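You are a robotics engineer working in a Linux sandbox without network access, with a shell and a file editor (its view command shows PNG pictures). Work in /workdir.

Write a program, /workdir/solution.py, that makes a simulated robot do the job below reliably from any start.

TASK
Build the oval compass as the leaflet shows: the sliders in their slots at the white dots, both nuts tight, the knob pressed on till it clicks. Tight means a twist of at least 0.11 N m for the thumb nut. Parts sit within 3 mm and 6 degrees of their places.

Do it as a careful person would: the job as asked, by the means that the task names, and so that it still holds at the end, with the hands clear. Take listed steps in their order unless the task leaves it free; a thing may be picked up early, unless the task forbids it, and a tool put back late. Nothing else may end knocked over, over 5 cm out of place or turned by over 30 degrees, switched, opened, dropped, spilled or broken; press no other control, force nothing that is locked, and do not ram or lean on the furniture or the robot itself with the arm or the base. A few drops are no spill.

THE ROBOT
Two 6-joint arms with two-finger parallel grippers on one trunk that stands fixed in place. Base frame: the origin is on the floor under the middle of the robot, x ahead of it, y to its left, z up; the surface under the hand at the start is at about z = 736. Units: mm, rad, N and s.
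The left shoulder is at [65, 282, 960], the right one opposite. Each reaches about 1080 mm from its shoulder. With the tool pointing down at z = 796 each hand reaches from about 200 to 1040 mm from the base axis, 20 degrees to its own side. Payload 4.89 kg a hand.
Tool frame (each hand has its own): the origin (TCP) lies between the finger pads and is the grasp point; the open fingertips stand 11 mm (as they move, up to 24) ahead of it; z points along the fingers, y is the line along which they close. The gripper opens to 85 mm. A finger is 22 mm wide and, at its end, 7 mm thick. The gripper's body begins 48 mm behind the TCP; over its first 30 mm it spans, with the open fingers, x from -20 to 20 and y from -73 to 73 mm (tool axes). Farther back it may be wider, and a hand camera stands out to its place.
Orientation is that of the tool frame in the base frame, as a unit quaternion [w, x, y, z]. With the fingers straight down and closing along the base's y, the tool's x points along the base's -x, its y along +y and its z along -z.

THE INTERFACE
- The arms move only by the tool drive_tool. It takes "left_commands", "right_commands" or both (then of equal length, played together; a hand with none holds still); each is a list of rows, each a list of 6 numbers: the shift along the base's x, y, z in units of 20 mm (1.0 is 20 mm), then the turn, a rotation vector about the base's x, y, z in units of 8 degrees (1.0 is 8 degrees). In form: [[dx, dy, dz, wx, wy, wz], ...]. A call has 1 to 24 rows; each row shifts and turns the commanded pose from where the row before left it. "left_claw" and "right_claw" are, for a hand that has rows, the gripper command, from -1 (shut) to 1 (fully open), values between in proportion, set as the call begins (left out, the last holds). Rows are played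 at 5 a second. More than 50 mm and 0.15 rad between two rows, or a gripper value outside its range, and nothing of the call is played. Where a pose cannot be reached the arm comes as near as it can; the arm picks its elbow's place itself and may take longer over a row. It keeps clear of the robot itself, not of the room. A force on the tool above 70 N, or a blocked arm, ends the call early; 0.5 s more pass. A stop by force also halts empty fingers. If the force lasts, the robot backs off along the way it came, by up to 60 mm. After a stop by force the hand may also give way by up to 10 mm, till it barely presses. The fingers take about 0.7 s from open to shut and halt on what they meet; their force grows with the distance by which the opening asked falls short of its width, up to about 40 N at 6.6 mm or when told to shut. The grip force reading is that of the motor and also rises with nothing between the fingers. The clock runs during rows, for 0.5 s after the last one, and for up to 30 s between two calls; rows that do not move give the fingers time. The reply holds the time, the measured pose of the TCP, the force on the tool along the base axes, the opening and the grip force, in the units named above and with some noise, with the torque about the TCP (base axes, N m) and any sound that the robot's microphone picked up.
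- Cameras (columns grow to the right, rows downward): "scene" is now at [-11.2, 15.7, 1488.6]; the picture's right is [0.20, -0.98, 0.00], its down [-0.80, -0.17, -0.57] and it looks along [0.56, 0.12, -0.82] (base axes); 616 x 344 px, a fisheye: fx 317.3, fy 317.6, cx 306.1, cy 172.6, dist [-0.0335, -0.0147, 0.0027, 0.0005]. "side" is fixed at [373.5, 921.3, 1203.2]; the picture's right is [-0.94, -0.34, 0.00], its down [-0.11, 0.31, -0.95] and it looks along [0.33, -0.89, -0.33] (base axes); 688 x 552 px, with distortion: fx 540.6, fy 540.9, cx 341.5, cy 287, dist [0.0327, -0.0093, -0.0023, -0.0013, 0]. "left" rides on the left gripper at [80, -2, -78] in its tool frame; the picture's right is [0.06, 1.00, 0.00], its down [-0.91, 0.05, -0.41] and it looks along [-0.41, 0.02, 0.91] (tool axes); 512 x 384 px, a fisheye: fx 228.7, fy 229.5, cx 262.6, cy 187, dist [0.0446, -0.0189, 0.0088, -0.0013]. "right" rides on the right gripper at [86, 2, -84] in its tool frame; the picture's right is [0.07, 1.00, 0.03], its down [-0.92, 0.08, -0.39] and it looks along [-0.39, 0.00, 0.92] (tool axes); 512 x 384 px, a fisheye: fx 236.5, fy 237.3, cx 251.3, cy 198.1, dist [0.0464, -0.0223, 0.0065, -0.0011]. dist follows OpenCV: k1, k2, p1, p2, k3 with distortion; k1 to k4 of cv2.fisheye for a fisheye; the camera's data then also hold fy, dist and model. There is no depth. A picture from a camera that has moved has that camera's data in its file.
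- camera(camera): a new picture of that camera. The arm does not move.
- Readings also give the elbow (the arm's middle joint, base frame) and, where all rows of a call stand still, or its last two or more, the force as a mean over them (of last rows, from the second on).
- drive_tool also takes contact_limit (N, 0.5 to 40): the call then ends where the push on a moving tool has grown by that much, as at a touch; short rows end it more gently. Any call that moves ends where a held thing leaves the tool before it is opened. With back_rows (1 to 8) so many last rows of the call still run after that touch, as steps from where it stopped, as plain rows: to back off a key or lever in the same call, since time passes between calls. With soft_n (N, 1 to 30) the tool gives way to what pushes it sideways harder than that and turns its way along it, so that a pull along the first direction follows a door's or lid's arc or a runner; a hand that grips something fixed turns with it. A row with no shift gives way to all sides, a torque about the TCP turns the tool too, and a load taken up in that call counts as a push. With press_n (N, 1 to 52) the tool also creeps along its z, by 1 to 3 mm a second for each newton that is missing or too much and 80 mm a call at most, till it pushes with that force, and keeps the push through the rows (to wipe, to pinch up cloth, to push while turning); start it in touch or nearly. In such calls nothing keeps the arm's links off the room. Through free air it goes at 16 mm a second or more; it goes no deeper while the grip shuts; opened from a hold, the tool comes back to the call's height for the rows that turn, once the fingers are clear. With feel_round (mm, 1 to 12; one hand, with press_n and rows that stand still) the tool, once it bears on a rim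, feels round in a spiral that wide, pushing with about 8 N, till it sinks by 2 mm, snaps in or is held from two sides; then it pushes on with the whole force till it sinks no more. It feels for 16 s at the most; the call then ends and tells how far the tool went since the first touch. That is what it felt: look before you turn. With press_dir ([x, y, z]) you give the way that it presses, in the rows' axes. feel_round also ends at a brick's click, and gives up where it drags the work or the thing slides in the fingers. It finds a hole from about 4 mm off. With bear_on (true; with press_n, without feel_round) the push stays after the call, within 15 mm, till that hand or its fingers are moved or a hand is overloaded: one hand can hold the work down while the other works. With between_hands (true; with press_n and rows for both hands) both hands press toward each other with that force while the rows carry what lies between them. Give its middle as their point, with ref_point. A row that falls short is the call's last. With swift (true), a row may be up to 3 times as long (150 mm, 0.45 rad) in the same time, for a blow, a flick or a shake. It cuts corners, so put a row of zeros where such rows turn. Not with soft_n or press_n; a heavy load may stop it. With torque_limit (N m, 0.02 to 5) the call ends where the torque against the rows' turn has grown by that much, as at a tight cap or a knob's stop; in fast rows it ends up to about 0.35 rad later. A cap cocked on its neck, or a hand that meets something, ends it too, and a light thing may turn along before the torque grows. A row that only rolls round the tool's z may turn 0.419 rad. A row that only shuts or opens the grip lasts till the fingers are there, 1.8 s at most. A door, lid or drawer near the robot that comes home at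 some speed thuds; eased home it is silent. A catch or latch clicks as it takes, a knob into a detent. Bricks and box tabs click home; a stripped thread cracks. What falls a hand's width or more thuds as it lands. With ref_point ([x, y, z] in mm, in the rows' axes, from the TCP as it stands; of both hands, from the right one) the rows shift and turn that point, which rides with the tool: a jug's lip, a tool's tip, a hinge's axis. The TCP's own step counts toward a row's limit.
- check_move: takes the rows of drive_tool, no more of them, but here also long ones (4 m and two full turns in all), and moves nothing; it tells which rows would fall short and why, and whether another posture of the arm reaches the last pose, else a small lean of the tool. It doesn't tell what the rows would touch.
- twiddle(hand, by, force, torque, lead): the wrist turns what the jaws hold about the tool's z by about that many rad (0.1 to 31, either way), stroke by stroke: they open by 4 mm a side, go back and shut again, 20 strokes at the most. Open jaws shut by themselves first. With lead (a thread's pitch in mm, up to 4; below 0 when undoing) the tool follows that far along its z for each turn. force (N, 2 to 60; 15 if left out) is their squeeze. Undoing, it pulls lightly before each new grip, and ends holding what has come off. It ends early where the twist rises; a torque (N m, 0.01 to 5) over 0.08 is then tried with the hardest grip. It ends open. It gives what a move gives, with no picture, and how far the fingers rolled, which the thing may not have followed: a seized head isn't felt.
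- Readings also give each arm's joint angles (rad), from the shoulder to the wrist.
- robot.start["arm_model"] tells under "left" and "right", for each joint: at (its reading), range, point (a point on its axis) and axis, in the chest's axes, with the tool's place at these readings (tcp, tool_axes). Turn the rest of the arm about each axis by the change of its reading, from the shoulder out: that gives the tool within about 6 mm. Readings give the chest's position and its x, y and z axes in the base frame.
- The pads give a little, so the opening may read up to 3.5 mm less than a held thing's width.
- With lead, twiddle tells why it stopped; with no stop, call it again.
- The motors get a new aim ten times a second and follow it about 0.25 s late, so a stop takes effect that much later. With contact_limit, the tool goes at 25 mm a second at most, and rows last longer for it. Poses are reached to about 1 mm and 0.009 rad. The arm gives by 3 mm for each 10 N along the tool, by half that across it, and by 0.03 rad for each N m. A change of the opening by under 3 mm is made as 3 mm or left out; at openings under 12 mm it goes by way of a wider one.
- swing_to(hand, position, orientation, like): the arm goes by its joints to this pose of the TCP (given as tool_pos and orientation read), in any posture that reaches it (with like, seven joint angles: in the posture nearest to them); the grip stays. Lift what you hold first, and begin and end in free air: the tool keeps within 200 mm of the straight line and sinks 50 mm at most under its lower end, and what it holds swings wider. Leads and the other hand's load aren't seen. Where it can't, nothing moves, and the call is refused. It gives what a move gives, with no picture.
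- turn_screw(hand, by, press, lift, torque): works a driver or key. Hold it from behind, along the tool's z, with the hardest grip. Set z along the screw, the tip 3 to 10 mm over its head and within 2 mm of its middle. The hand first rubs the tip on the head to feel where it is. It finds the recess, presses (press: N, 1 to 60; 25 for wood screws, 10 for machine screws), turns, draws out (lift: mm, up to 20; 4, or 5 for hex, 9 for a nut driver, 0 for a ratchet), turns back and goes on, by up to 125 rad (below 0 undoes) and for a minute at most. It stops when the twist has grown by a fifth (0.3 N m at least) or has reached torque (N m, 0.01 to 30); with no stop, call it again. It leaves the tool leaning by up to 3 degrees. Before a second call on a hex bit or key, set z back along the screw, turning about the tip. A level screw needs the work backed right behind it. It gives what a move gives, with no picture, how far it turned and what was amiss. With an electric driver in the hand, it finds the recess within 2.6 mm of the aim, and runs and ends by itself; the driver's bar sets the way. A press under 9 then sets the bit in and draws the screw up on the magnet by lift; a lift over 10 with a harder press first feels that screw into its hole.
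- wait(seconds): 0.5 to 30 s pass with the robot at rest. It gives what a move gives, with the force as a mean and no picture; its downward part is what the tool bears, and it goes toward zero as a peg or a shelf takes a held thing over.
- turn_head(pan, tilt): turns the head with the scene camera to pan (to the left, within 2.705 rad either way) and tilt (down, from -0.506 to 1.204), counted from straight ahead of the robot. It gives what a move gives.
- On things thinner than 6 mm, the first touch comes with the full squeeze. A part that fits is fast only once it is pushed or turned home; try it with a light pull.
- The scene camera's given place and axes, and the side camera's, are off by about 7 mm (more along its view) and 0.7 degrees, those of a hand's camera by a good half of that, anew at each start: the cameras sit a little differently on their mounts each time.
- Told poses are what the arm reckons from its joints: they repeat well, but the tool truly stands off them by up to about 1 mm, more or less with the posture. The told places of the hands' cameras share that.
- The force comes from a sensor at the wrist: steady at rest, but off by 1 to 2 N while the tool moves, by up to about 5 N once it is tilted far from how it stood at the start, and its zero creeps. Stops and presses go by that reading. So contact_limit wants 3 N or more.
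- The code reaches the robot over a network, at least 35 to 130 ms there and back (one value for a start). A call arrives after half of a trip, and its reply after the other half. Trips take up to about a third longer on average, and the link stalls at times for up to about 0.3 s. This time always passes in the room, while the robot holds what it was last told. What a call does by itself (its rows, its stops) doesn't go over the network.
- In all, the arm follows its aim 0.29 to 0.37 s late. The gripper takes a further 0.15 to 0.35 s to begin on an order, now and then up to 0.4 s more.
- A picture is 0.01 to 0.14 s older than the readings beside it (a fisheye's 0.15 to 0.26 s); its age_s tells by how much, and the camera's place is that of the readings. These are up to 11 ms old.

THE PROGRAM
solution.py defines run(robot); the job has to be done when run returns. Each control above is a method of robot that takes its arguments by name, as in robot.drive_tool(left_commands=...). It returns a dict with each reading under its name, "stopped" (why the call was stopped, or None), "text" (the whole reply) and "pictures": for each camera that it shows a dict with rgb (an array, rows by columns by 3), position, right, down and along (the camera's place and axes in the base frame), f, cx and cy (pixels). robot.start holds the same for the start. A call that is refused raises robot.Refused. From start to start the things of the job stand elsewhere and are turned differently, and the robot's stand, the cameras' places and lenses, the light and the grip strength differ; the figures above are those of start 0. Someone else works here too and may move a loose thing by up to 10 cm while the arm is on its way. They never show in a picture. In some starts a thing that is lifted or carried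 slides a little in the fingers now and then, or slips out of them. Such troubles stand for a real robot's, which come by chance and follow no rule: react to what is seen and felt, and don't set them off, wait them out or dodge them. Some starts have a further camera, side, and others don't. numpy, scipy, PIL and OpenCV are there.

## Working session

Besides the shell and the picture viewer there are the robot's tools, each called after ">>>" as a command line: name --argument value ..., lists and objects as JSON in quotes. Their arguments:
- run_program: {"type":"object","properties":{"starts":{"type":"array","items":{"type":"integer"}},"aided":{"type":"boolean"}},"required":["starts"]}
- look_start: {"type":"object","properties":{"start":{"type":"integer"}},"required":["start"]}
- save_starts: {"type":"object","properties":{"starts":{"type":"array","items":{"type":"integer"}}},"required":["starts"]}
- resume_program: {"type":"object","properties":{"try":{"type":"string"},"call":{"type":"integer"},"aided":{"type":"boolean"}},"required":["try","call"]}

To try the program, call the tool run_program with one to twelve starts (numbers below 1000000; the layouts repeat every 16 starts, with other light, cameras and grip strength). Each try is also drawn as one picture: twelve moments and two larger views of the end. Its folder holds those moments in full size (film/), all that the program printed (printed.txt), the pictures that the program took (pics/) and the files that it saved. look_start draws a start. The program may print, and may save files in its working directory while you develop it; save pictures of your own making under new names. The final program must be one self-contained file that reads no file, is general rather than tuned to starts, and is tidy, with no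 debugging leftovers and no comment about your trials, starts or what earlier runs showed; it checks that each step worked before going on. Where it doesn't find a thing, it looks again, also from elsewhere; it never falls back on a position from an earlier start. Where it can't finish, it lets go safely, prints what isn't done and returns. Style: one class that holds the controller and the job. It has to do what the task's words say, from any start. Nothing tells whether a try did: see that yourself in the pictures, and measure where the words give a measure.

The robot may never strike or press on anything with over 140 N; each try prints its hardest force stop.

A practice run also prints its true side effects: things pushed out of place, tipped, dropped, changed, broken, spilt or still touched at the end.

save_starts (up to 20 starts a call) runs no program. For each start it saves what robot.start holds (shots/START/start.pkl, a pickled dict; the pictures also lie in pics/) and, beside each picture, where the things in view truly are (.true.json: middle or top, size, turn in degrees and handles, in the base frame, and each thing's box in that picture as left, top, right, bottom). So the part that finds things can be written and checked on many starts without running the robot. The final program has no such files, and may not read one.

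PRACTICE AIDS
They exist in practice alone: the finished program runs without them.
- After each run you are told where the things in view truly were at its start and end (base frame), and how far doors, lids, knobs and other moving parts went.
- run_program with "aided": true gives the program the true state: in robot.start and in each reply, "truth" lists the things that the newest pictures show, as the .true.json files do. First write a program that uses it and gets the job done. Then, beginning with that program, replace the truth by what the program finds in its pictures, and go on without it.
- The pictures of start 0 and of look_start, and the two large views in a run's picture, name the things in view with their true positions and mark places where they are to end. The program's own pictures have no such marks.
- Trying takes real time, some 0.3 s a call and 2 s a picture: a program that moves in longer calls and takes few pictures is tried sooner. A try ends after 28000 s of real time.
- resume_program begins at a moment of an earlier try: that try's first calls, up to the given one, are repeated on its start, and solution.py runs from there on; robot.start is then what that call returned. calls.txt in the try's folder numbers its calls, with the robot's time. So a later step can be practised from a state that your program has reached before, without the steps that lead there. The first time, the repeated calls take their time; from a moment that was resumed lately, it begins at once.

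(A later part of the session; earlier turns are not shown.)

>>> run_program --starts '[348,349,350,351,352,353,354,355,356,357,358,361]'

```text
start 348: the program ran to its end; ended at 923 s after 409 calls; force stops 1, the hardest at 136 N; side effects: none; picture: runs/051_start348/film.png
truly, at the start (base frame, mm): slotted disc middle [891.0, 87.0, 740.0], turned -39.0 degrees; stud slider middle [674.0, 38.0, 746.0], turned -86.0 degrees; stud slider middle [789.0, -214.0, 746.0], turned -49.0 degrees; drawing arm middle [830.0, 21.0, 752.0], turned -117.0 degrees; collared pencil middle [874.0, -156.0, 786.0], turned -89.0 degrees; thumb nut middle [634.0, -53.0, 739.0], turned -54.0 degrees; thumb nut middle [867.0, -263.0, 739.0], turned 83.0 degrees; guide knob middle [687.0, -55.0, 741.0], turned 55.0 degrees; stem cap middle [662.0, 398.0, 758.0], turned -46.0 degrees; stem cap middle [637.0, 424.0, 758.0], turned -46.0 degrees; stem cap middle [612.0, 450.0, 758.0], turned -46.0 degrees; stem cap middle [694.0, 428.0, 758.0], turned -46.0 degrees; arm rest middle [775.0, 314.0, 740.0], turned -98.0 degrees; stem cap middle [669.0, 454.0, 758.0], turned -46.0 degrees; peg block middle [653.0, 439.0, 743.0], turned -46.0 degrees; stem cap middle [644.0, 480.0, 758.0], turned -46.0 degrees
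truly, at the end (base frame, mm): slotted disc middle [604.0, 143.0, 740.0], turned -33.0 degrees; stud slider middle [581.0, 109.0, 755.0], turned -124.0 degrees; stud slider middle [630.0, 126.0, 754.0], turned -36.0 degrees; drawing arm middle [651.0, 134.0, 757.0], turned 19.0 degrees; collared pencil middle [722.0, 158.0, 771.0], turned -85.0 degrees; thumb nut middle [581.0, 109.0, 763.0], turned 156.0 degrees; thumb nut middle [630.0, 126.0, 762.0], turned -61.0 degrees; guide knob middle [668.0, 140.0, 767.0], turned 174.0 degrees; stem cap middle [612.0, 450.0, 758.0], turned -46.0 degrees; stem cap middle [644.0, 480.0, 758.0], turned -46.0 degrees; stem cap middle [637.0, 424.0, 758.0], turned -46.0 degrees; stem cap middle [669.0, 454.0, 758.0], turned -46.0 degrees; peg block middle [653.0, 439.0, 743.0], turned -46.0 degrees; stem cap middle [662.0, 398.0, 758.0], turned -46.0 degrees; stem cap middle [694.0, 428.0, 758.0], turned -46.0 degrees; set case middle [710.0, -479.0, 736.0], turned -85.0 degrees
disc: a move ended early: stopped in row 23 (left hand): the force on the tool passed its limit at 136 N (the readings are from after the stop); the commanded pose is now the measured one
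The compass is built.
views 75 real 870 cpu 30

start 349: the program ran to its end; ended at 916 s after 436 calls; force stops 0; side effects: none; picture: runs/051_start349/film.png
truly, at the start (base frame, mm): slotted disc middle [762.0, 190.0, 753.0], turned -39.0 degrees; stud slider middle [601.0, 20.0, 760.0], turned -4.0 degrees; stud slider middle [761.0, -82.0, 760.0], turned -89.0 degrees; drawing arm middle [847.0, 231.0, 765.0], turned -2.0 degrees; collared pencil middle [881.0, -13.0, 800.0], turned -83.0 degrees; thumb nut middle [953.0, 149.0, 752.0], turned -89.0 degrees; thumb nut middle [800.0, -133.0, 752.0], turned -13.0 degrees; guide knob middle [782.0, 33.0, 754.0], turned -4.0 degrees; stem cap middle [716.0, 512.0, 772.0], turned -61.0 degrees; stem cap middle [699.0, 544.0, 772.0], turned -61.0 degrees; stem cap middle [755.0, 533.0, 772.0], turned -61.0 degrees; stem cap middle [682.0, 575.0, 772.0], turned -61.0 degrees; stem cap middle [738.0, 565.0, 772.0], turned -61.0 degrees; peg block middle [718.0, 554.0, 757.0], turned -61.0 degrees; set case middle [811.0, -345.0, 750.0], turned -91.0 degrees; arm rest middle [894.0, 409.0, 753.0], turned -89.0 degrees
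truly, at the end (base frame, mm): slotted disc middle [656.0, 127.0, 753.0], turned -69.0 degrees; stud slider middle [619.0, 111.0, 768.0], turned 21.0 degrees; stud slider middle [668.0, 98.0, 768.0], turned -69.0 degrees; drawing arm middle [691.0, 91.0, 770.0], turned -16.0 degrees; collared pencil middle [763.0, 70.0, 784.0], turned -92.0 degrees; thumb nut middle [619.0, 111.0, 776.0], turned 13.0 degrees; thumb nut middle [668.0, 98.0, 776.0], turned 130.0 degrees; guide knob middle [708.0, 86.0, 780.0], turned -46.0 degrees; stem cap middle [682.0, 575.0, 772.0], turned -61.0 degrees; stem cap middle [699.0, 544.0, 772.0], turned -61.0 degrees; stem cap middle [716.0, 512.0, 772.0], turned -61.0 degrees; stem cap middle [720.0, 596.0, 772.0], turned -61.0 degrees; peg block middle [718.0, 554.0, 757.0], turned -61.0 degrees; stem cap middle [738.0, 565.0, 772.0], turned -61.0 degrees; stem cap middle [755.0, 533.0, 772.0], turned -61.0 degrees; set case middle [792.0, -455.0, 750.0], turned -82.0 degrees
disc: the disc left the fingers
The compass is built.
views 77 real 850 cpu 32

start 350: the program ran to its end; ended at 886 s after 397 calls; force stops 0; side effects: none; picture: runs/051_start350/film.png
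truly, at the start (base frame, mm): slotted disc middle [583.0, 26.0, 754.0], turned -14.0 degrees; stud slider middle [664.0, -72.0, 760.0], turned 120.0 degrees; stud slider middle [718.0, -104.0, 760.0], turned 63.0 degrees; drawing arm middle [877.0, -10.0, 754.0], turned -1.0 degrees; collared pencil middle [915.0, -150.0, 798.0], turned -62.0 degrees; thumb nut middle [789.0, -124.0, 753.0], turned 100.0 degrees; thumb nut middle [633.0, -126.0, 753.0], turned 60.0 degrees; guide knob middle [735.0, 25.0, 758.0], turned -68.0 degrees; set case middle [654.0, -465.0, 751.0], turned -100.0 degrees; arm rest middle [803.0, 228.0, 755.0], turned -108.0 degrees; stem cap middle [713.0, 425.0, 773.0], turned -125.0 degrees; set case middle [649.0, -576.0, 751.0], turned -85.0 degrees; stem cap middle [676.0, 450.0, 773.0], turned -125.0 degrees; case lid middle [870.0, -508.0, 753.0], turned -81.0 degrees; stem cap middle [733.0, 455.0, 773.0], turned -125.0 degrees; stem cap middle [697.0, 480.0, 773.0], turned -125.0 degrees
truly, at the end (base frame, mm): slotted disc middle [587.0, -47.0, 754.0], turned -41.0 degrees; stud slider middle [560.0, -76.0, 768.0], turned -131.0 degrees; stud slider middle [610.0, -67.0, 768.0], turned -42.0 degrees; drawing arm middle [632.0, -62.0, 770.0], turned 12.0 degrees; collared pencil middle [703.0, -48.0, 784.0], turned -49.0 degrees; thumb nut middle [610.0, -67.0, 775.0], turned -131.0 degrees; thumb nut middle [561.0, -76.0, 775.0], turned -115.0 degrees; guide knob middle [649.0, -58.0, 780.0], turned -66.0 degrees; set case middle [649.0, -576.0, 751.0], turned -85.0 degrees; set case middle [654.0, -465.0, 751.0], turned -100.0 degrees; stem cap middle [676.0, 450.0, 773.0], turned -125.0 degrees; stem cap middle [697.0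, 480.0, 773.0], turned -125.0 degrees; stem cap middle [718.0, 509.0, 773.0], turned -125.0 degrees; stem cap middle [713.0, 425.0, 773.0], turned -125.0 degrees; peg block middle [715.0, 467.0, 758.0], turned -125.0 degrees; stem cap middle [733.0, 455.0, 773.0], turned -125.0 degrees
first slider: the slider is not in its slot
The compass is built.
views 77 real 831 cpu 28

start 351: the program ran to its end; ended at 1792 s after 823 calls; force stops 0; side effects: none; picture: runs/051_start351/film.png
truly, at the start (base frame, mm): slotted disc middle [785.0, -11.0, 746.0], turned -29.0 degrees; stud slider middle [643.0, -165.0, 751.0], turned 97.0 degrees; stud slider middle [670.0, -97.0, 751.0], turned 126.0 degrees; drawing arm middle [679.0, 205.0, 758.0], turned 116.0 degrees; collared pencil middle [909.0, -201.0, 788.0], turned -79.0 degrees; thumb nut middle [653.0, -43.0, 745.0], turned -26.0 degrees; thumb nut middle [626.0, 51.0, 745.0], turned -140.0 degrees; guide knob middle [738.0, -197.0, 746.0], turned -44.0 degrees; arm rest middle [704.0, 222.0, 747.0], turned -123.0 degrees; stem cap middle [611.0, 394.0, 765.0], turned -87.0 degrees; set case middle [652.0, -520.0, 743.0], turned -91.0 degrees; stem cap middle [655.0, 396.0, 765.0], turned -87.0 degrees; stem cap middle [609.0, 430.0, 765.0], turned -87.0 degrees; stem cap middle [653.0, 432.0, 765.0], turned -87.0 degrees; set case middle [670.0, -606.0, 743.0], turned -91.0 degrees; peg block middle [631.0, 431.0, 750.0], turned -87.0 degrees
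truly, at the end (base frame, mm): slotted disc middle [706.0, 18.0, 746.0], turned -50.0 degrees; stud slider middle [701.0, 25.0, 759.0], turned 131.0 degrees; stud slider middle [672.0, -12.0, 759.0], turned -140.0 degrees; drawing arm middle [714.0, 42.0, 761.0], turned 52.0 degrees; collared pencil middle [548.0, 35.0, 745.0], turned -71.0 degrees; thumb nut middle [672.0, -12.0, 766.0], turned -121.0 degrees; thumb nut middle [701.0, 25.0, 766.0], turned 151.0 degrees; guide knob middle [724.0, 55.0, 770.0], turned 31.0 degrees; stem cap middle [609.0, 430.0, 765.0], turned -87.0 degrees; stem cap middle [611.0, 394.0, 765.0], turned -87.0 degrees; set case middle [652.0, -520.0, 743.0], turned -91.0 degrees; stem cap middle [653.0, 432.0, 765.0], turned -87.0 degrees; peg block middle [631.0, 431.0, 750.0], turned -87.0 degrees; stem cap middle [655.0, 396.0, 765.0], turned -87.0 degrees; set case middle [670.0, -606.0, 743.0], turned -91.0 degrees; display stand middle [800.0, 650.0, 791.0], turned -124.0 degrees
second slider: the slider left the fingers
second slider: the fingers met something on their way to the slider
second slider: the fingers met something on their way to the slider
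arm: the jaws did not close on the arm
knob: the knob left the fingers
pencil: something lies on the pencil's place
pencil: the compass does not look as it should
pencil: the compass does not look as it should
pencil: the compass does not look as it should
pencil: the compass does not look as it should
pencil: the compass does not look as it should
pencil: the pencil is not in its place
pencil: the compass does not look as it should
pencil: the compass does not look as it should
pencil: the compass does not look as it should
pencil: the compass does not look as it should
pencil: the compass does not look as it should
Not done: pencil
views 193 real 1688 cpu 94

start 352: the program ran to its end; ended at 913 s after 410 calls; force stops 1, the hardest at 70 N; side effects: none; picture: runs/051_start352/film.png
truly, at the start (base frame, mm): slotted disc middle [915.0, 199.0, 744.0], turned -2.0 degrees; stud slider middle [778.0, 159.0, 751.0], turned -134.0 degrees; stud slider middle [506.0, 56.0, 751.0], turned 107.0 degrees; drawing arm middle [604.0, 100.0, 745.0], turned -100.0 degrees; collared pencil middle [904.0, 25.0, 792.0], turned -118.0 degrees; thumb nut middle [817.0, -25.0, 743.0], turned 115.0 degrees; thumb nut middle [631.0, -87.0, 743.0], turned -121.0 degrees; guide knob middle [686.0, 127.0, 745.0], turned -164.0 degrees; set case middle [725.0, -381.0, 740.0], turned -89.0 degrees; set case middle [717.0, -488.0, 740.0], turned -89.0 degrees; case lid middle [918.0, -396.0, 743.0], turned -91.0 degrees; pencil holder middle [904.0, 25.0, 755.0], turned -118.0 degrees; stem cap middle [719.0, 476.0, 762.0], turned -87.0 degrees
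truly, at the end (base frame, mm): slotted disc middle [703.0, 49.0, 744.0], turned 46.0 degrees; stud slider middle [733.0, 20.0, 759.0], turned 135.0 degrees; stud slider middle [725.0, 73.0, 759.0], turned 44.0 degrees; drawing arm middle [721.0, 97.0, 762.0], turned 100.0 degrees; collared pencil middle [708.0, 174.0, 776.0], turned -105.0 degrees; thumb nut middle [733.0, 20.0, 768.0], turned -124.0 degrees; thumb nut middle [725.0, 73.0, 767.0], turned 3.0 degrees; guide knob middle [718.0, 116.0, 772.0], turned -139.0 degrees; stem cap middle [715.0, 548.0, 762.0], turned -87.0 degrees; stem cap middle [717.0, 512.0, 762.0], turned -87.0 degrees; stem cap middle [719.0, 476.0, 762.0], turned -87.0 degrees; set case middle [717.0, -488.0, 740.0], turned -89.0 degrees; peg block middle [739.0, 513.0, 747.0], turned -87.0 degrees; stem cap middle [759.0, 550.0, 762.0], turned -87.0 degrees; stem cap middle [761.0, 514.0, 762.0], turned -87.0 degrees; stem cap middle [763.0, 478.0, 762.0], turned -87.0 degrees
disc: the slider left the fingers
disc: a move ended early: stopped in row 23 (left hand): the force on the tool passed its limit at 70 N (the readings are from after the stop); the commanded pose is now the measured one
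The compass is built.
views 73 real 857 cpu 28

start 353: the program ran to its end; ended at 977 s after 428 calls; force stops 0; side effects: none; picture: runs/051_start353/film.png
truly, at the start (base frame, mm): slotted disc middle [811.0, 299.0, 745.0], turned 167.0 degrees; stud slider middle [670.0, 244.0, 751.0], turned 150.0 degrees; stud slider middle [674.0, -80.0, 751.0], turned 0.0 degrees; drawing arm middle [611.0, 103.0, 745.0], turned -84.0 degrees; collared pencil middle [931.0, 15.0, 791.0], turned -58.0 degrees; thumb nut middle [730.0, 70.0, 744.0], turned -17.0 degrees; thumb nut middle [898.0, 117.0, 744.0], turned 171.0 degrees; guide knob middle [787.0, 79.0, 746.0], turned -45.0 degrees; set case middle [702.0, -337.0, 741.0], turned -87.0 degrees; set case middle [725.0, -433.0, 741.0], turned -90.0 degrees; arm rest middle [683.0, 425.0, 745.0], turned -53.0 degrees; stem cap middle [666.0, 545.0, 763.0], turned -84.0 degrees; stem cap middle [622.0, 541.0, 763.0], turned -84.0 degrees; case lid middle [909.0, -319.0, 744.0], turned -98.0 degrees; stem cap middle [662.0, 581.0, 763.0], turned -84.0 degrees; lead tube middle [798.0, 561.0, 776.0], turned -42.0 degrees
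truly, at the end (base frame, mm): slotted disc middle [632.0, 147.0, 745.0], turned 169.0 degrees; stud slider middle [640.0, 188.0, 759.0], turned -103.0 degrees; stud slider middle [602.0, 153.0, 759.0], turned -13.0 degrees; drawing arm middle [585.0, 137.0, 762.0], turned -138.0 degrees; collared pencil middle [530.0, 86.0, 776.0], turned -79.0 degrees; thumb nut middle [602.0, 153.0, 767.0], turned 158.0 degrees; thumb nut middle [640.0, 188.0, 767.0], turned -2.0 degrees; guide knob middle [571.0, 125.0, 772.0], turned 104.0 degrees; stem cap middle [622.0, 541.0, 763.0], turned -84.0 degrees; stem cap middle [618.0, 576.0, 763.0], turned -84.0 degrees; stem cap middle [666.0, 545.0, 763.0], turned -84.0 degrees; stem cap middle [662.0, 581.0, 763.0], turned -84.0 degrees; peg block middle [640.0, 579.0, 748.0], turned -84.0 degrees; arm rest middle [683.0, 425.0, 745.0], turned -53.0 degrees; lead tube middle [764.0, 591.0, 776.0], turned -42.0 degrees; set case middle [725.0, -433.0, 741.0], turned -90.0 degrees
The compass is built.
views 77 real 939 cpu 34

start 354: the program ran to its end; ended at 1002 s after 447 calls; force stops 0; side effects: none; picture: runs/051_start354/film.png
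truly, at the start (base frame, mm): slotted disc middle [912.0, 114.0, 755.0], turned -94.0 degrees; stud slider middle [769.0, -45.0, 761.0], turned 61.0 degrees; stud slider middle [711.0, -157.0, 761.0], turned 137.0 degrees; drawing arm middle [662.0, 82.0, 755.0], turned -150.0 degrees; collared pencil middle [1048.0, -105.0, 802.0], turned -90.0 degrees; thumb nut middle [807.0, -86.0, 754.0], turned 167.0 degrees; thumb nut middle [902.0, -179.0, 754.0], turned -63.0 degrees; guide knob middle [788.0, 30.0, 756.0], turned 55.0 degrees; set case middle [726.0, -456.0, 751.0], turned -100.0 degrees; set case middle [740.0, -563.0, 751.0], turned -93.0 degrees; case lid middle [936.0, -458.0, 754.0], turned -90.0 degrees; arm rest middle [849.0, 299.0, 756.0], turned -83.0 degrees; stem cap middle [790.0, 419.0, 773.0], turned -56.0 degrees; stem cap middle [770.0, 449.0, 773.0], turned -56.0 degrees
truly, at the end (base frame, mm): slotted disc middle [655.0, 54.0, 755.0], turned -87.0 degrees; stud slider middle [612.0, 52.0, 770.0], turned 3.0 degrees; stud slider middle [656.0, 23.0, 770.0], turned -91.0 degrees; drawing arm middle [676.0, 9.0, 772.0], turned -34.0 degrees; collared pencil middle [740.0, -34.0, 787.0], turned -97.0 degrees; thumb nut middle [612.0, 52.0, 778.0], turned 145.0 degrees; thumb nut middle [656.0, 23.0, 778.0], turned -92.0 degrees; guide knob middle [692.0, -2.0, 782.0], turned 110.0 degrees; set case middle [726.0, -456.0, 751.0], turned -100.0 degrees; set case middle [740.0, -563.0, 751.0], turned -93.0 degrees; stem cap middle [790.0, 419.0, 773.0], turned -56.0 degrees; peg block middle [788.0, 461.0, 758.0], turned -56.0 degrees; stem cap middle [807.0, 473.0, 773.0], turned -56.0 degrees
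arm: the arm does not sit in the fingers as it was taken
The compass is built.
views 80 real 960 cpu 36

start 355: the program ran to its end; ended at 917 s after 409 calls; force stops 0; side effects: none; picture: runs/051_start355/film.png
truly, at the start (base frame, mm): slotted disc middle [802.0, 49.0, 755.0], turned -11.0 degrees; stud slider middle [557.0, -118.0, 761.0], turned 166.0 degrees; stud slider middle [733.0, -264.0, 761.0], turned 156.0 degrees; drawing arm middle [802.0, 256.0, 755.0], turned -27.0 degrees; collared pencil middle [916.0, -240.0, 798.0], turned -104.0 degrees; thumb nut middle [834.0, -201.0, 754.0], turned 91.0 degrees; thumb nut middle [710.0, -307.0, 754.0], turned -65.0 degrees; guide knob middle [576.0, -285.0, 756.0], turned -22.0 degrees; set case middle [677.0, -559.0, 752.0], turned -105.0 degrees; stem cap middle [723.0, 363.0, 774.0], turned -74.0 degrees; stem cap middle [714.0, 397.0, 774.0], turned -74.0 degrees; stem cap middle [766.0, 375.0, 774.0], turned -74.0 degrees; arm rest middle [841.0, 175.0, 757.0], turned -107.0 degrees; stem cap middle [704.0, 432.0, 774.0], turned -74.0 degrees; peg block middle [735.0, 403.0, 759.0], turned -74.0 degrees; stem cap middle [756.0, 409.0, 774.0], turned -74.0 degrees
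truly, at the end (base frame, mm): slotted disc middle [706.0, 2.0, 755.0], turned -11.0 degrees; stud slider middle [698.0, -36.0, 769.0], turned -103.0 degrees; stud slider middle [735.0, -4.0, 769.0], turned 166.0 degrees; drawing arm middle [751.0, 11.0, 771.0], turned 42.0 degrees; collared pencil middle [803.0, 58.0, 784.0], turned -93.0 degrees; thumb nut middle [698.0, -36.0, 776.0], turned -16.0 degrees; thumb nut middle [735.0, -4.0, 776.0], turned -150.0 degrees; guide knob middle [764.0, 22.0, 780.0], turned -158.0 degrees; set case middle [677.0, -559.0, 752.0], turned -105.0 degrees; stem cap middle [704.0, 432.0, 774.0], turned -74.0 degrees; set case middle [678.0, -662.0, 752.0], turned -92.0 degrees; stem cap middle [714.0, 397.0, 774.0], turned -74.0 degrees; stem cap middle [746.0, 444.0, 774.0], turned -74.0 degrees; stem cap middle [723.0, 363.0, 774.0], turned -74.0 degrees; peg block middle [735.0, 403.0, 759.0], turned -74.0 degrees; stem cap middle [756.0, 409.0, 774.0], turned -74.0 degrees
arm: the arm left the fingers
The compass is built.
views 79 real 850 cpu 35

start 356: the program ran to its end; ended at 967 s after 436 calls; force stops 0; side effects: none; picture: runs/051_start356/film.png
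truly, at the start (base frame, mm): slotted disc middle [929.0, 183.0, 746.0], turned -69.0 degrees; stud slider middle [893.0, 20.0, 752.0], turned 40.0 degrees; stud slider middle [849.0, -106.0, 752.0], turned 139.0 degrees; drawing arm middle [738.0, 336.0, 753.0], turned -74.0 degrees; collared pencil middle [1024.0, -67.0, 787.0], turned -5.0 degrees; thumb nut middle [797.0, 109.0, 745.0], turned -39.0 degrees; thumb nut middle [827.0, 16.0, 745.0], turned -56.0 degrees; guide knob middle [886.0, -51.0, 747.0], turned 83.0 degrees; set case middle [807.0, -383.0, 743.0], turned -90.0 degrees; set case middle [808.0, -470.0, 743.0], turned -90.0 degrees; arm rest middle [793.0, 417.0, 747.0], turned -62.0 degrees
truly, at the end (base frame, mm): slotted disc middle [684.0, 100.0, 746.0], turned -72.0 degrees; stud slider middle [648.0, 89.0, 759.0], turned 18.0 degrees; stud slider middle [693.0, 73.0, 759.0], turned -75.0 degrees; drawing arm middle [713.0, 67.0, 761.0], turned -19.0 degrees; collared pencil middle [776.0, 45.0, 774.0], turned 5.0 degrees; thumb nut middle [648.0, 89.0, 766.0], turned -122.0 degrees; thumb nut middle [693.0, 73.0, 766.0], turned -153.0 degrees; guide knob middle [728.0, 62.0, 770.0], turned 50.0 degrees; set case middle [808.0, -470.0, 743.0], turned -90.0 degrees
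The compass is built.
views 79 real 893 cpu 31

start 357: the program ran to its end; ended at 874 s after 392 calls; force stops 0; side effects: none; picture: runs/051_start357/film.png
truly, at the start (base frame, mm): slotted disc middle [708.0, 170.0, 747.0], turned 75.0 degrees; stud slider middle [675.0, -106.0, 754.0], turned 128.0 degrees; stud slider middle [536.0, -68.0, 754.0], turned -170.0 degrees; drawing arm middle [892.0, 179.0, 748.0], turned -90.0 degrees; collared pencil middle [844.0, -90.0, 791.0], turned -107.0 degrees; thumb nut middle [852.0, 47.0, 746.0], turned 0.0 degrees; thumb nut middle [708.0, -32.0, 746.0], turned -162.0 degrees; guide knob middle [865.0, -1.0, 748.0], turned 77.0 degrees; set case middle [698.0, -433.0, 745.0], turned -70.0 degrees; stem cap middle [626.0, 458.0, 767.0], turned -40.0 degrees; stem cap middle [598.0, 481.0, 767.0], turned -40.0 degrees; arm rest middle [744.0, 351.0, 748.0], turned -101.0 degrees; stem cap middle [571.0, 505.0, 767.0], turned -40.0 degrees; stem cap middle [654.0, 492.0, 767.0], turned -40.0 degrees; peg block middle [612.0, 498.0, 752.0], turned -40.0 degrees; stem cap middle [627.0, 515.0, 767.0], turned -40.0 degrees
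truly, at the end (base frame, mm): slotted disc middle [657.0, 125.0, 747.0], turned 77.0 degrees; stud slider middle [695.0, 116.0, 761.0], turned 166.0 degrees; stud slider middle [663.0, 153.0, 761.0], turned -104.0 degrees; drawing arm middle [649.0, 170.0, 764.0], turned 131.0 degrees; collared pencil middle [603.0, 225.0, 777.0], turned -78.0 degrees; thumb nut middle [695.0, 116.0, 769.0], turned -8.0 degrees; thumb nut middle [663.0, 153.0, 769.0], turned 178.0 degrees; guide knob middle [638.0, 183.0, 773.0], turned 2.0 degrees; stem cap middle [571.0, 505.0, 767.0], turned -40.0 degrees; stem cap middle [599.0, 538.0, 767.0], turned -40.0 degrees; stem cap middle [598.0, 481.0, 767.0], turned -40.0 degrees; stem cap middle [627.0, 515.0, 767.0], turned -40.0 degrees; stem cap middle [626.0, 458.0, 767.0], turned -40.0 degrees; peg block middle [612.0, 498.0, 752.0], turned -40.0 degrees; stem cap middle [654.0, 492.0, 767.0], turned -40.0 degrees; set case middle [698.0, -433.0, 745.0], turned -70.0 degrees
first slider: the jaws did not close on the slider
The compass is built.
views 77 real 813 cpu 30

start 358: the program ran to its end; ended at 834 s after 382 calls; force stops 0; side effects: none; picture: runs/051_start358/film.png
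truly, at the start (base frame, mm): slotted disc middle [811.0, 50.0, 755.0], turned -11.0 degrees; stud slider middle [571.0, -112.0, 761.0], turned 165.0 degrees; stud slider middle [629.0, -62.0, 761.0], turned -48.0 degrees; drawing arm middle [856.0, 54.0, 772.0], turned 7.0 degrees; collared pencil middle [866.0, -135.0, 803.0], turned -109.0 degrees; thumb nut middle [688.0, -79.0, 754.0], turned 180.0 degrees; thumb nut middle [711.0, -137.0, 754.0], turned 169.0 degrees; guide knob middle [700.0, 4.0, 756.0], turned -11.0 degrees; arm rest middle [777.0, 290.0, 755.0], turned -109.0 degrees; stem cap middle [642.0, 441.0, 773.0], turned -97.0 degrees; stem cap middle [598.0, 446.0, 773.0], turned -97.0 degrees; stem cap middle [646.0, 476.0, 773.0], turned -97.0 degrees; stem cap middle [603.0, 482.0, 773.0], turned -97.0 degrees; peg block middle [624.0, 479.0, 758.0], turned -97.0 degrees; stem cap middle [651.0, 512.0, 773.0], turned -97.0 degrees; set case middle [680.0, -486.0, 751.0], turned -89.0 degrees
truly, at the end (base frame, mm): slotted disc middle [658.0, 52.0, 755.0], turned -12.0 degrees; stud slider middle [690.0, 45.0, 770.0], turned 166.0 degrees; stud slider middle [648.0, 11.0, 770.0], turned 78.0 degrees; drawing arm middle [707.0, 61.0, 773.0], turned 41.0 degrees; collared pencil middle [766.0, 112.0, 787.0], turned -97.0 degrees; thumb nut middle [648.0, 11.0, 778.0], turned 62.0 degrees; thumb nut middle [690.0, 45.0, 778.0], turned 54.0 degrees; guide knob middle [721.0, 74.0, 783.0], turned 20.0 degrees; stem cap middle [607.0, 518.0, 773.0], turned -97.0 degrees; stem cap middle [603.0, 482.0, 773.0], turned -97.0 degrees; stem cap middle [598.0, 446.0, 773.0], turned -97.0 degrees; stem cap middle [651.0, 512.0, 773.0], turned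 -97.0 degrees; stem cap middle [646.0, 476.0, 773.0], turned -97.0 degrees; peg block middle [624.0, 479.0, 758.0], turned -97.0 degrees; stem cap middle [642.0, 441.0, 773.0], turned -97.0 degrees; set case middle [682.0, -573.0, 751.0], turned -89.0 degrees
The compass is built.
views 73 real 796 cpu 29

start 361: the program ran to its end; ended at 900 s after 415 calls; force stops 0; side effects: none; picture: runs/051_start361/film.png
truly, at the start (base frame, mm): slotted disc middle [499.0, 215.0, 752.0], turned 152.0 degrees; stud slider middle [671.0, 161.0, 758.0], turned -10.0 degrees; stud slider middle [797.0, 106.0, 758.0], turned 165.0 degrees; drawing arm middle [852.0, 235.0, 753.0], turned -70.0 degrees; collared pencil middle [844.0, 54.0, 795.0], turned -71.0 degrees; thumb nut middle [524.0, 69.0, 751.0], turned -105.0 degrees; thumb nut middle [705.0, 3.0, 751.0], turned -104.0 degrees; guide knob middle [640.0, 218.0, 753.0], turned 5.0 degrees; arm rest middle [662.0, 413.0, 753.0], turned -82.0 degrees; stem cap middle [553.0, 575.0, 772.0], turned -88.0 degrees; stem cap middle [597.0, 577.0, 772.0], turned -88.0 degrees; stem cap middle [552.0, 611.0, 772.0], turned -88.0 degrees; stem cap middle [596.0, 613.0, 772.0], turned -88.0 degrees; set case middle [685.0, -339.0, 750.0], turned -84.0 degrees; peg block middle [574.0, 612.0, 757.0], turned -88.0 degrees; stem cap middle [551.0, 647.0, 772.0], turned -88.0 degrees
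truly, at the end (base frame, mm): slotted disc middle [530.0, 175.0, 752.0], turned 150.0 degrees; stud slider middle [549.0, 209.0, 766.0], turned 59.0 degrees; stud slider middle [505.0, 189.0, 766.0], turned -32.0 degrees; drawing arm middle [485.0, 181.0, 768.0], turned -156.0 degrees; collared pencil middle [422.0, 153.0, 781.0], turned -156.0 degrees; thumb nut middle [549.0, 209.0, 773.0], turned -170.0 degrees; thumb nut middle [505.0, 189.0, 773.0], turned -179.0 degrees; guide knob middle [470.0, 174.0, 777.0], turned 78.0 degrees; stem cap middle [553.0, 575.0, 772.0], turned -88.0 degrees; stem cap middle [552.0, 611.0, 772.0], turned -88.0 degrees; stem cap middle [551.0, 647.0, 772.0], turned -88.0 degrees; stem cap middle [597.0, 577.0, 772.0], turned -88.0 degrees; stem cap middle [596.0, 613.0, 772.0], turned -88.0 degrees; peg block middle [574.0, 612.0, 757.0], turned -88.0 degrees; stem cap middle [595.0, 649.0, 772.0], turned -88.0 degrees; arm rest middle [662.0, 413.0, 753.0], turned -82.0 degrees
second slider: something lies on the slider's place
second slider: the slider left the fingers
arm: the arm left the fingers
arm: the arm left the fingers
The compass is built.
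views 87 real 858 cpu 35
```

```bash
cd /workdir && ls && wc -l src/*.py && cat tmp/lg && cat mk.sh && ls runs | tail -20
```

```text
exp_head.py
lib0.py
mk.sh
pics
runs
shots
solution.py
src
start0
tmp
   327 src/a_geometry.py
   221 src/b_vision.py
   264 src/c_search.py
  1070 src/d_job.py
    79 src/z_debug.py
  1961 total
#!/bin/bash
# lg run from to [exclude-regex] [width]
awk -v a=$2 -v b=$3 '$1+0>=a && $1+0<=b' /workdir/runs/$1/log.txt | grep -Ev "^ *[0-9]+ +[0-9]+ +(${4:-fit |snap|sight_part|align})" | sed -E 's/ +/ /g; s/stopped in row [0-9]+ \([a-z ]+\): //; s/the force on the tool changed by.*/TOUCH/; s/None \{.contact_limit.: 4\}/c4/; s/\[ /[/g; s/ \]/]/g' | cut -c1-${5:-170}
#!/bin/bash
cd /workdir
if [ "$1" = final ]; then cat src/[a-y]_*.py > solution.py; else cat src/[a-z]_*.py > solution.py; fi
python -c "import ast;ast.parse(open('/workdir/solution.py').read())" && python -c "import runpy;runpy.run_path('/workdir/solution.py')" && wc -l solution.py
047_start343
047_start344
047_start345
047_start346
047_start347
048_start345
049_start345
050_start345
051_start348
051_start349
051_start350
051_start351
051_start352
051_start353
051_start354
051_start355
051_start356
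051_start357
051_start358
051_start361
```

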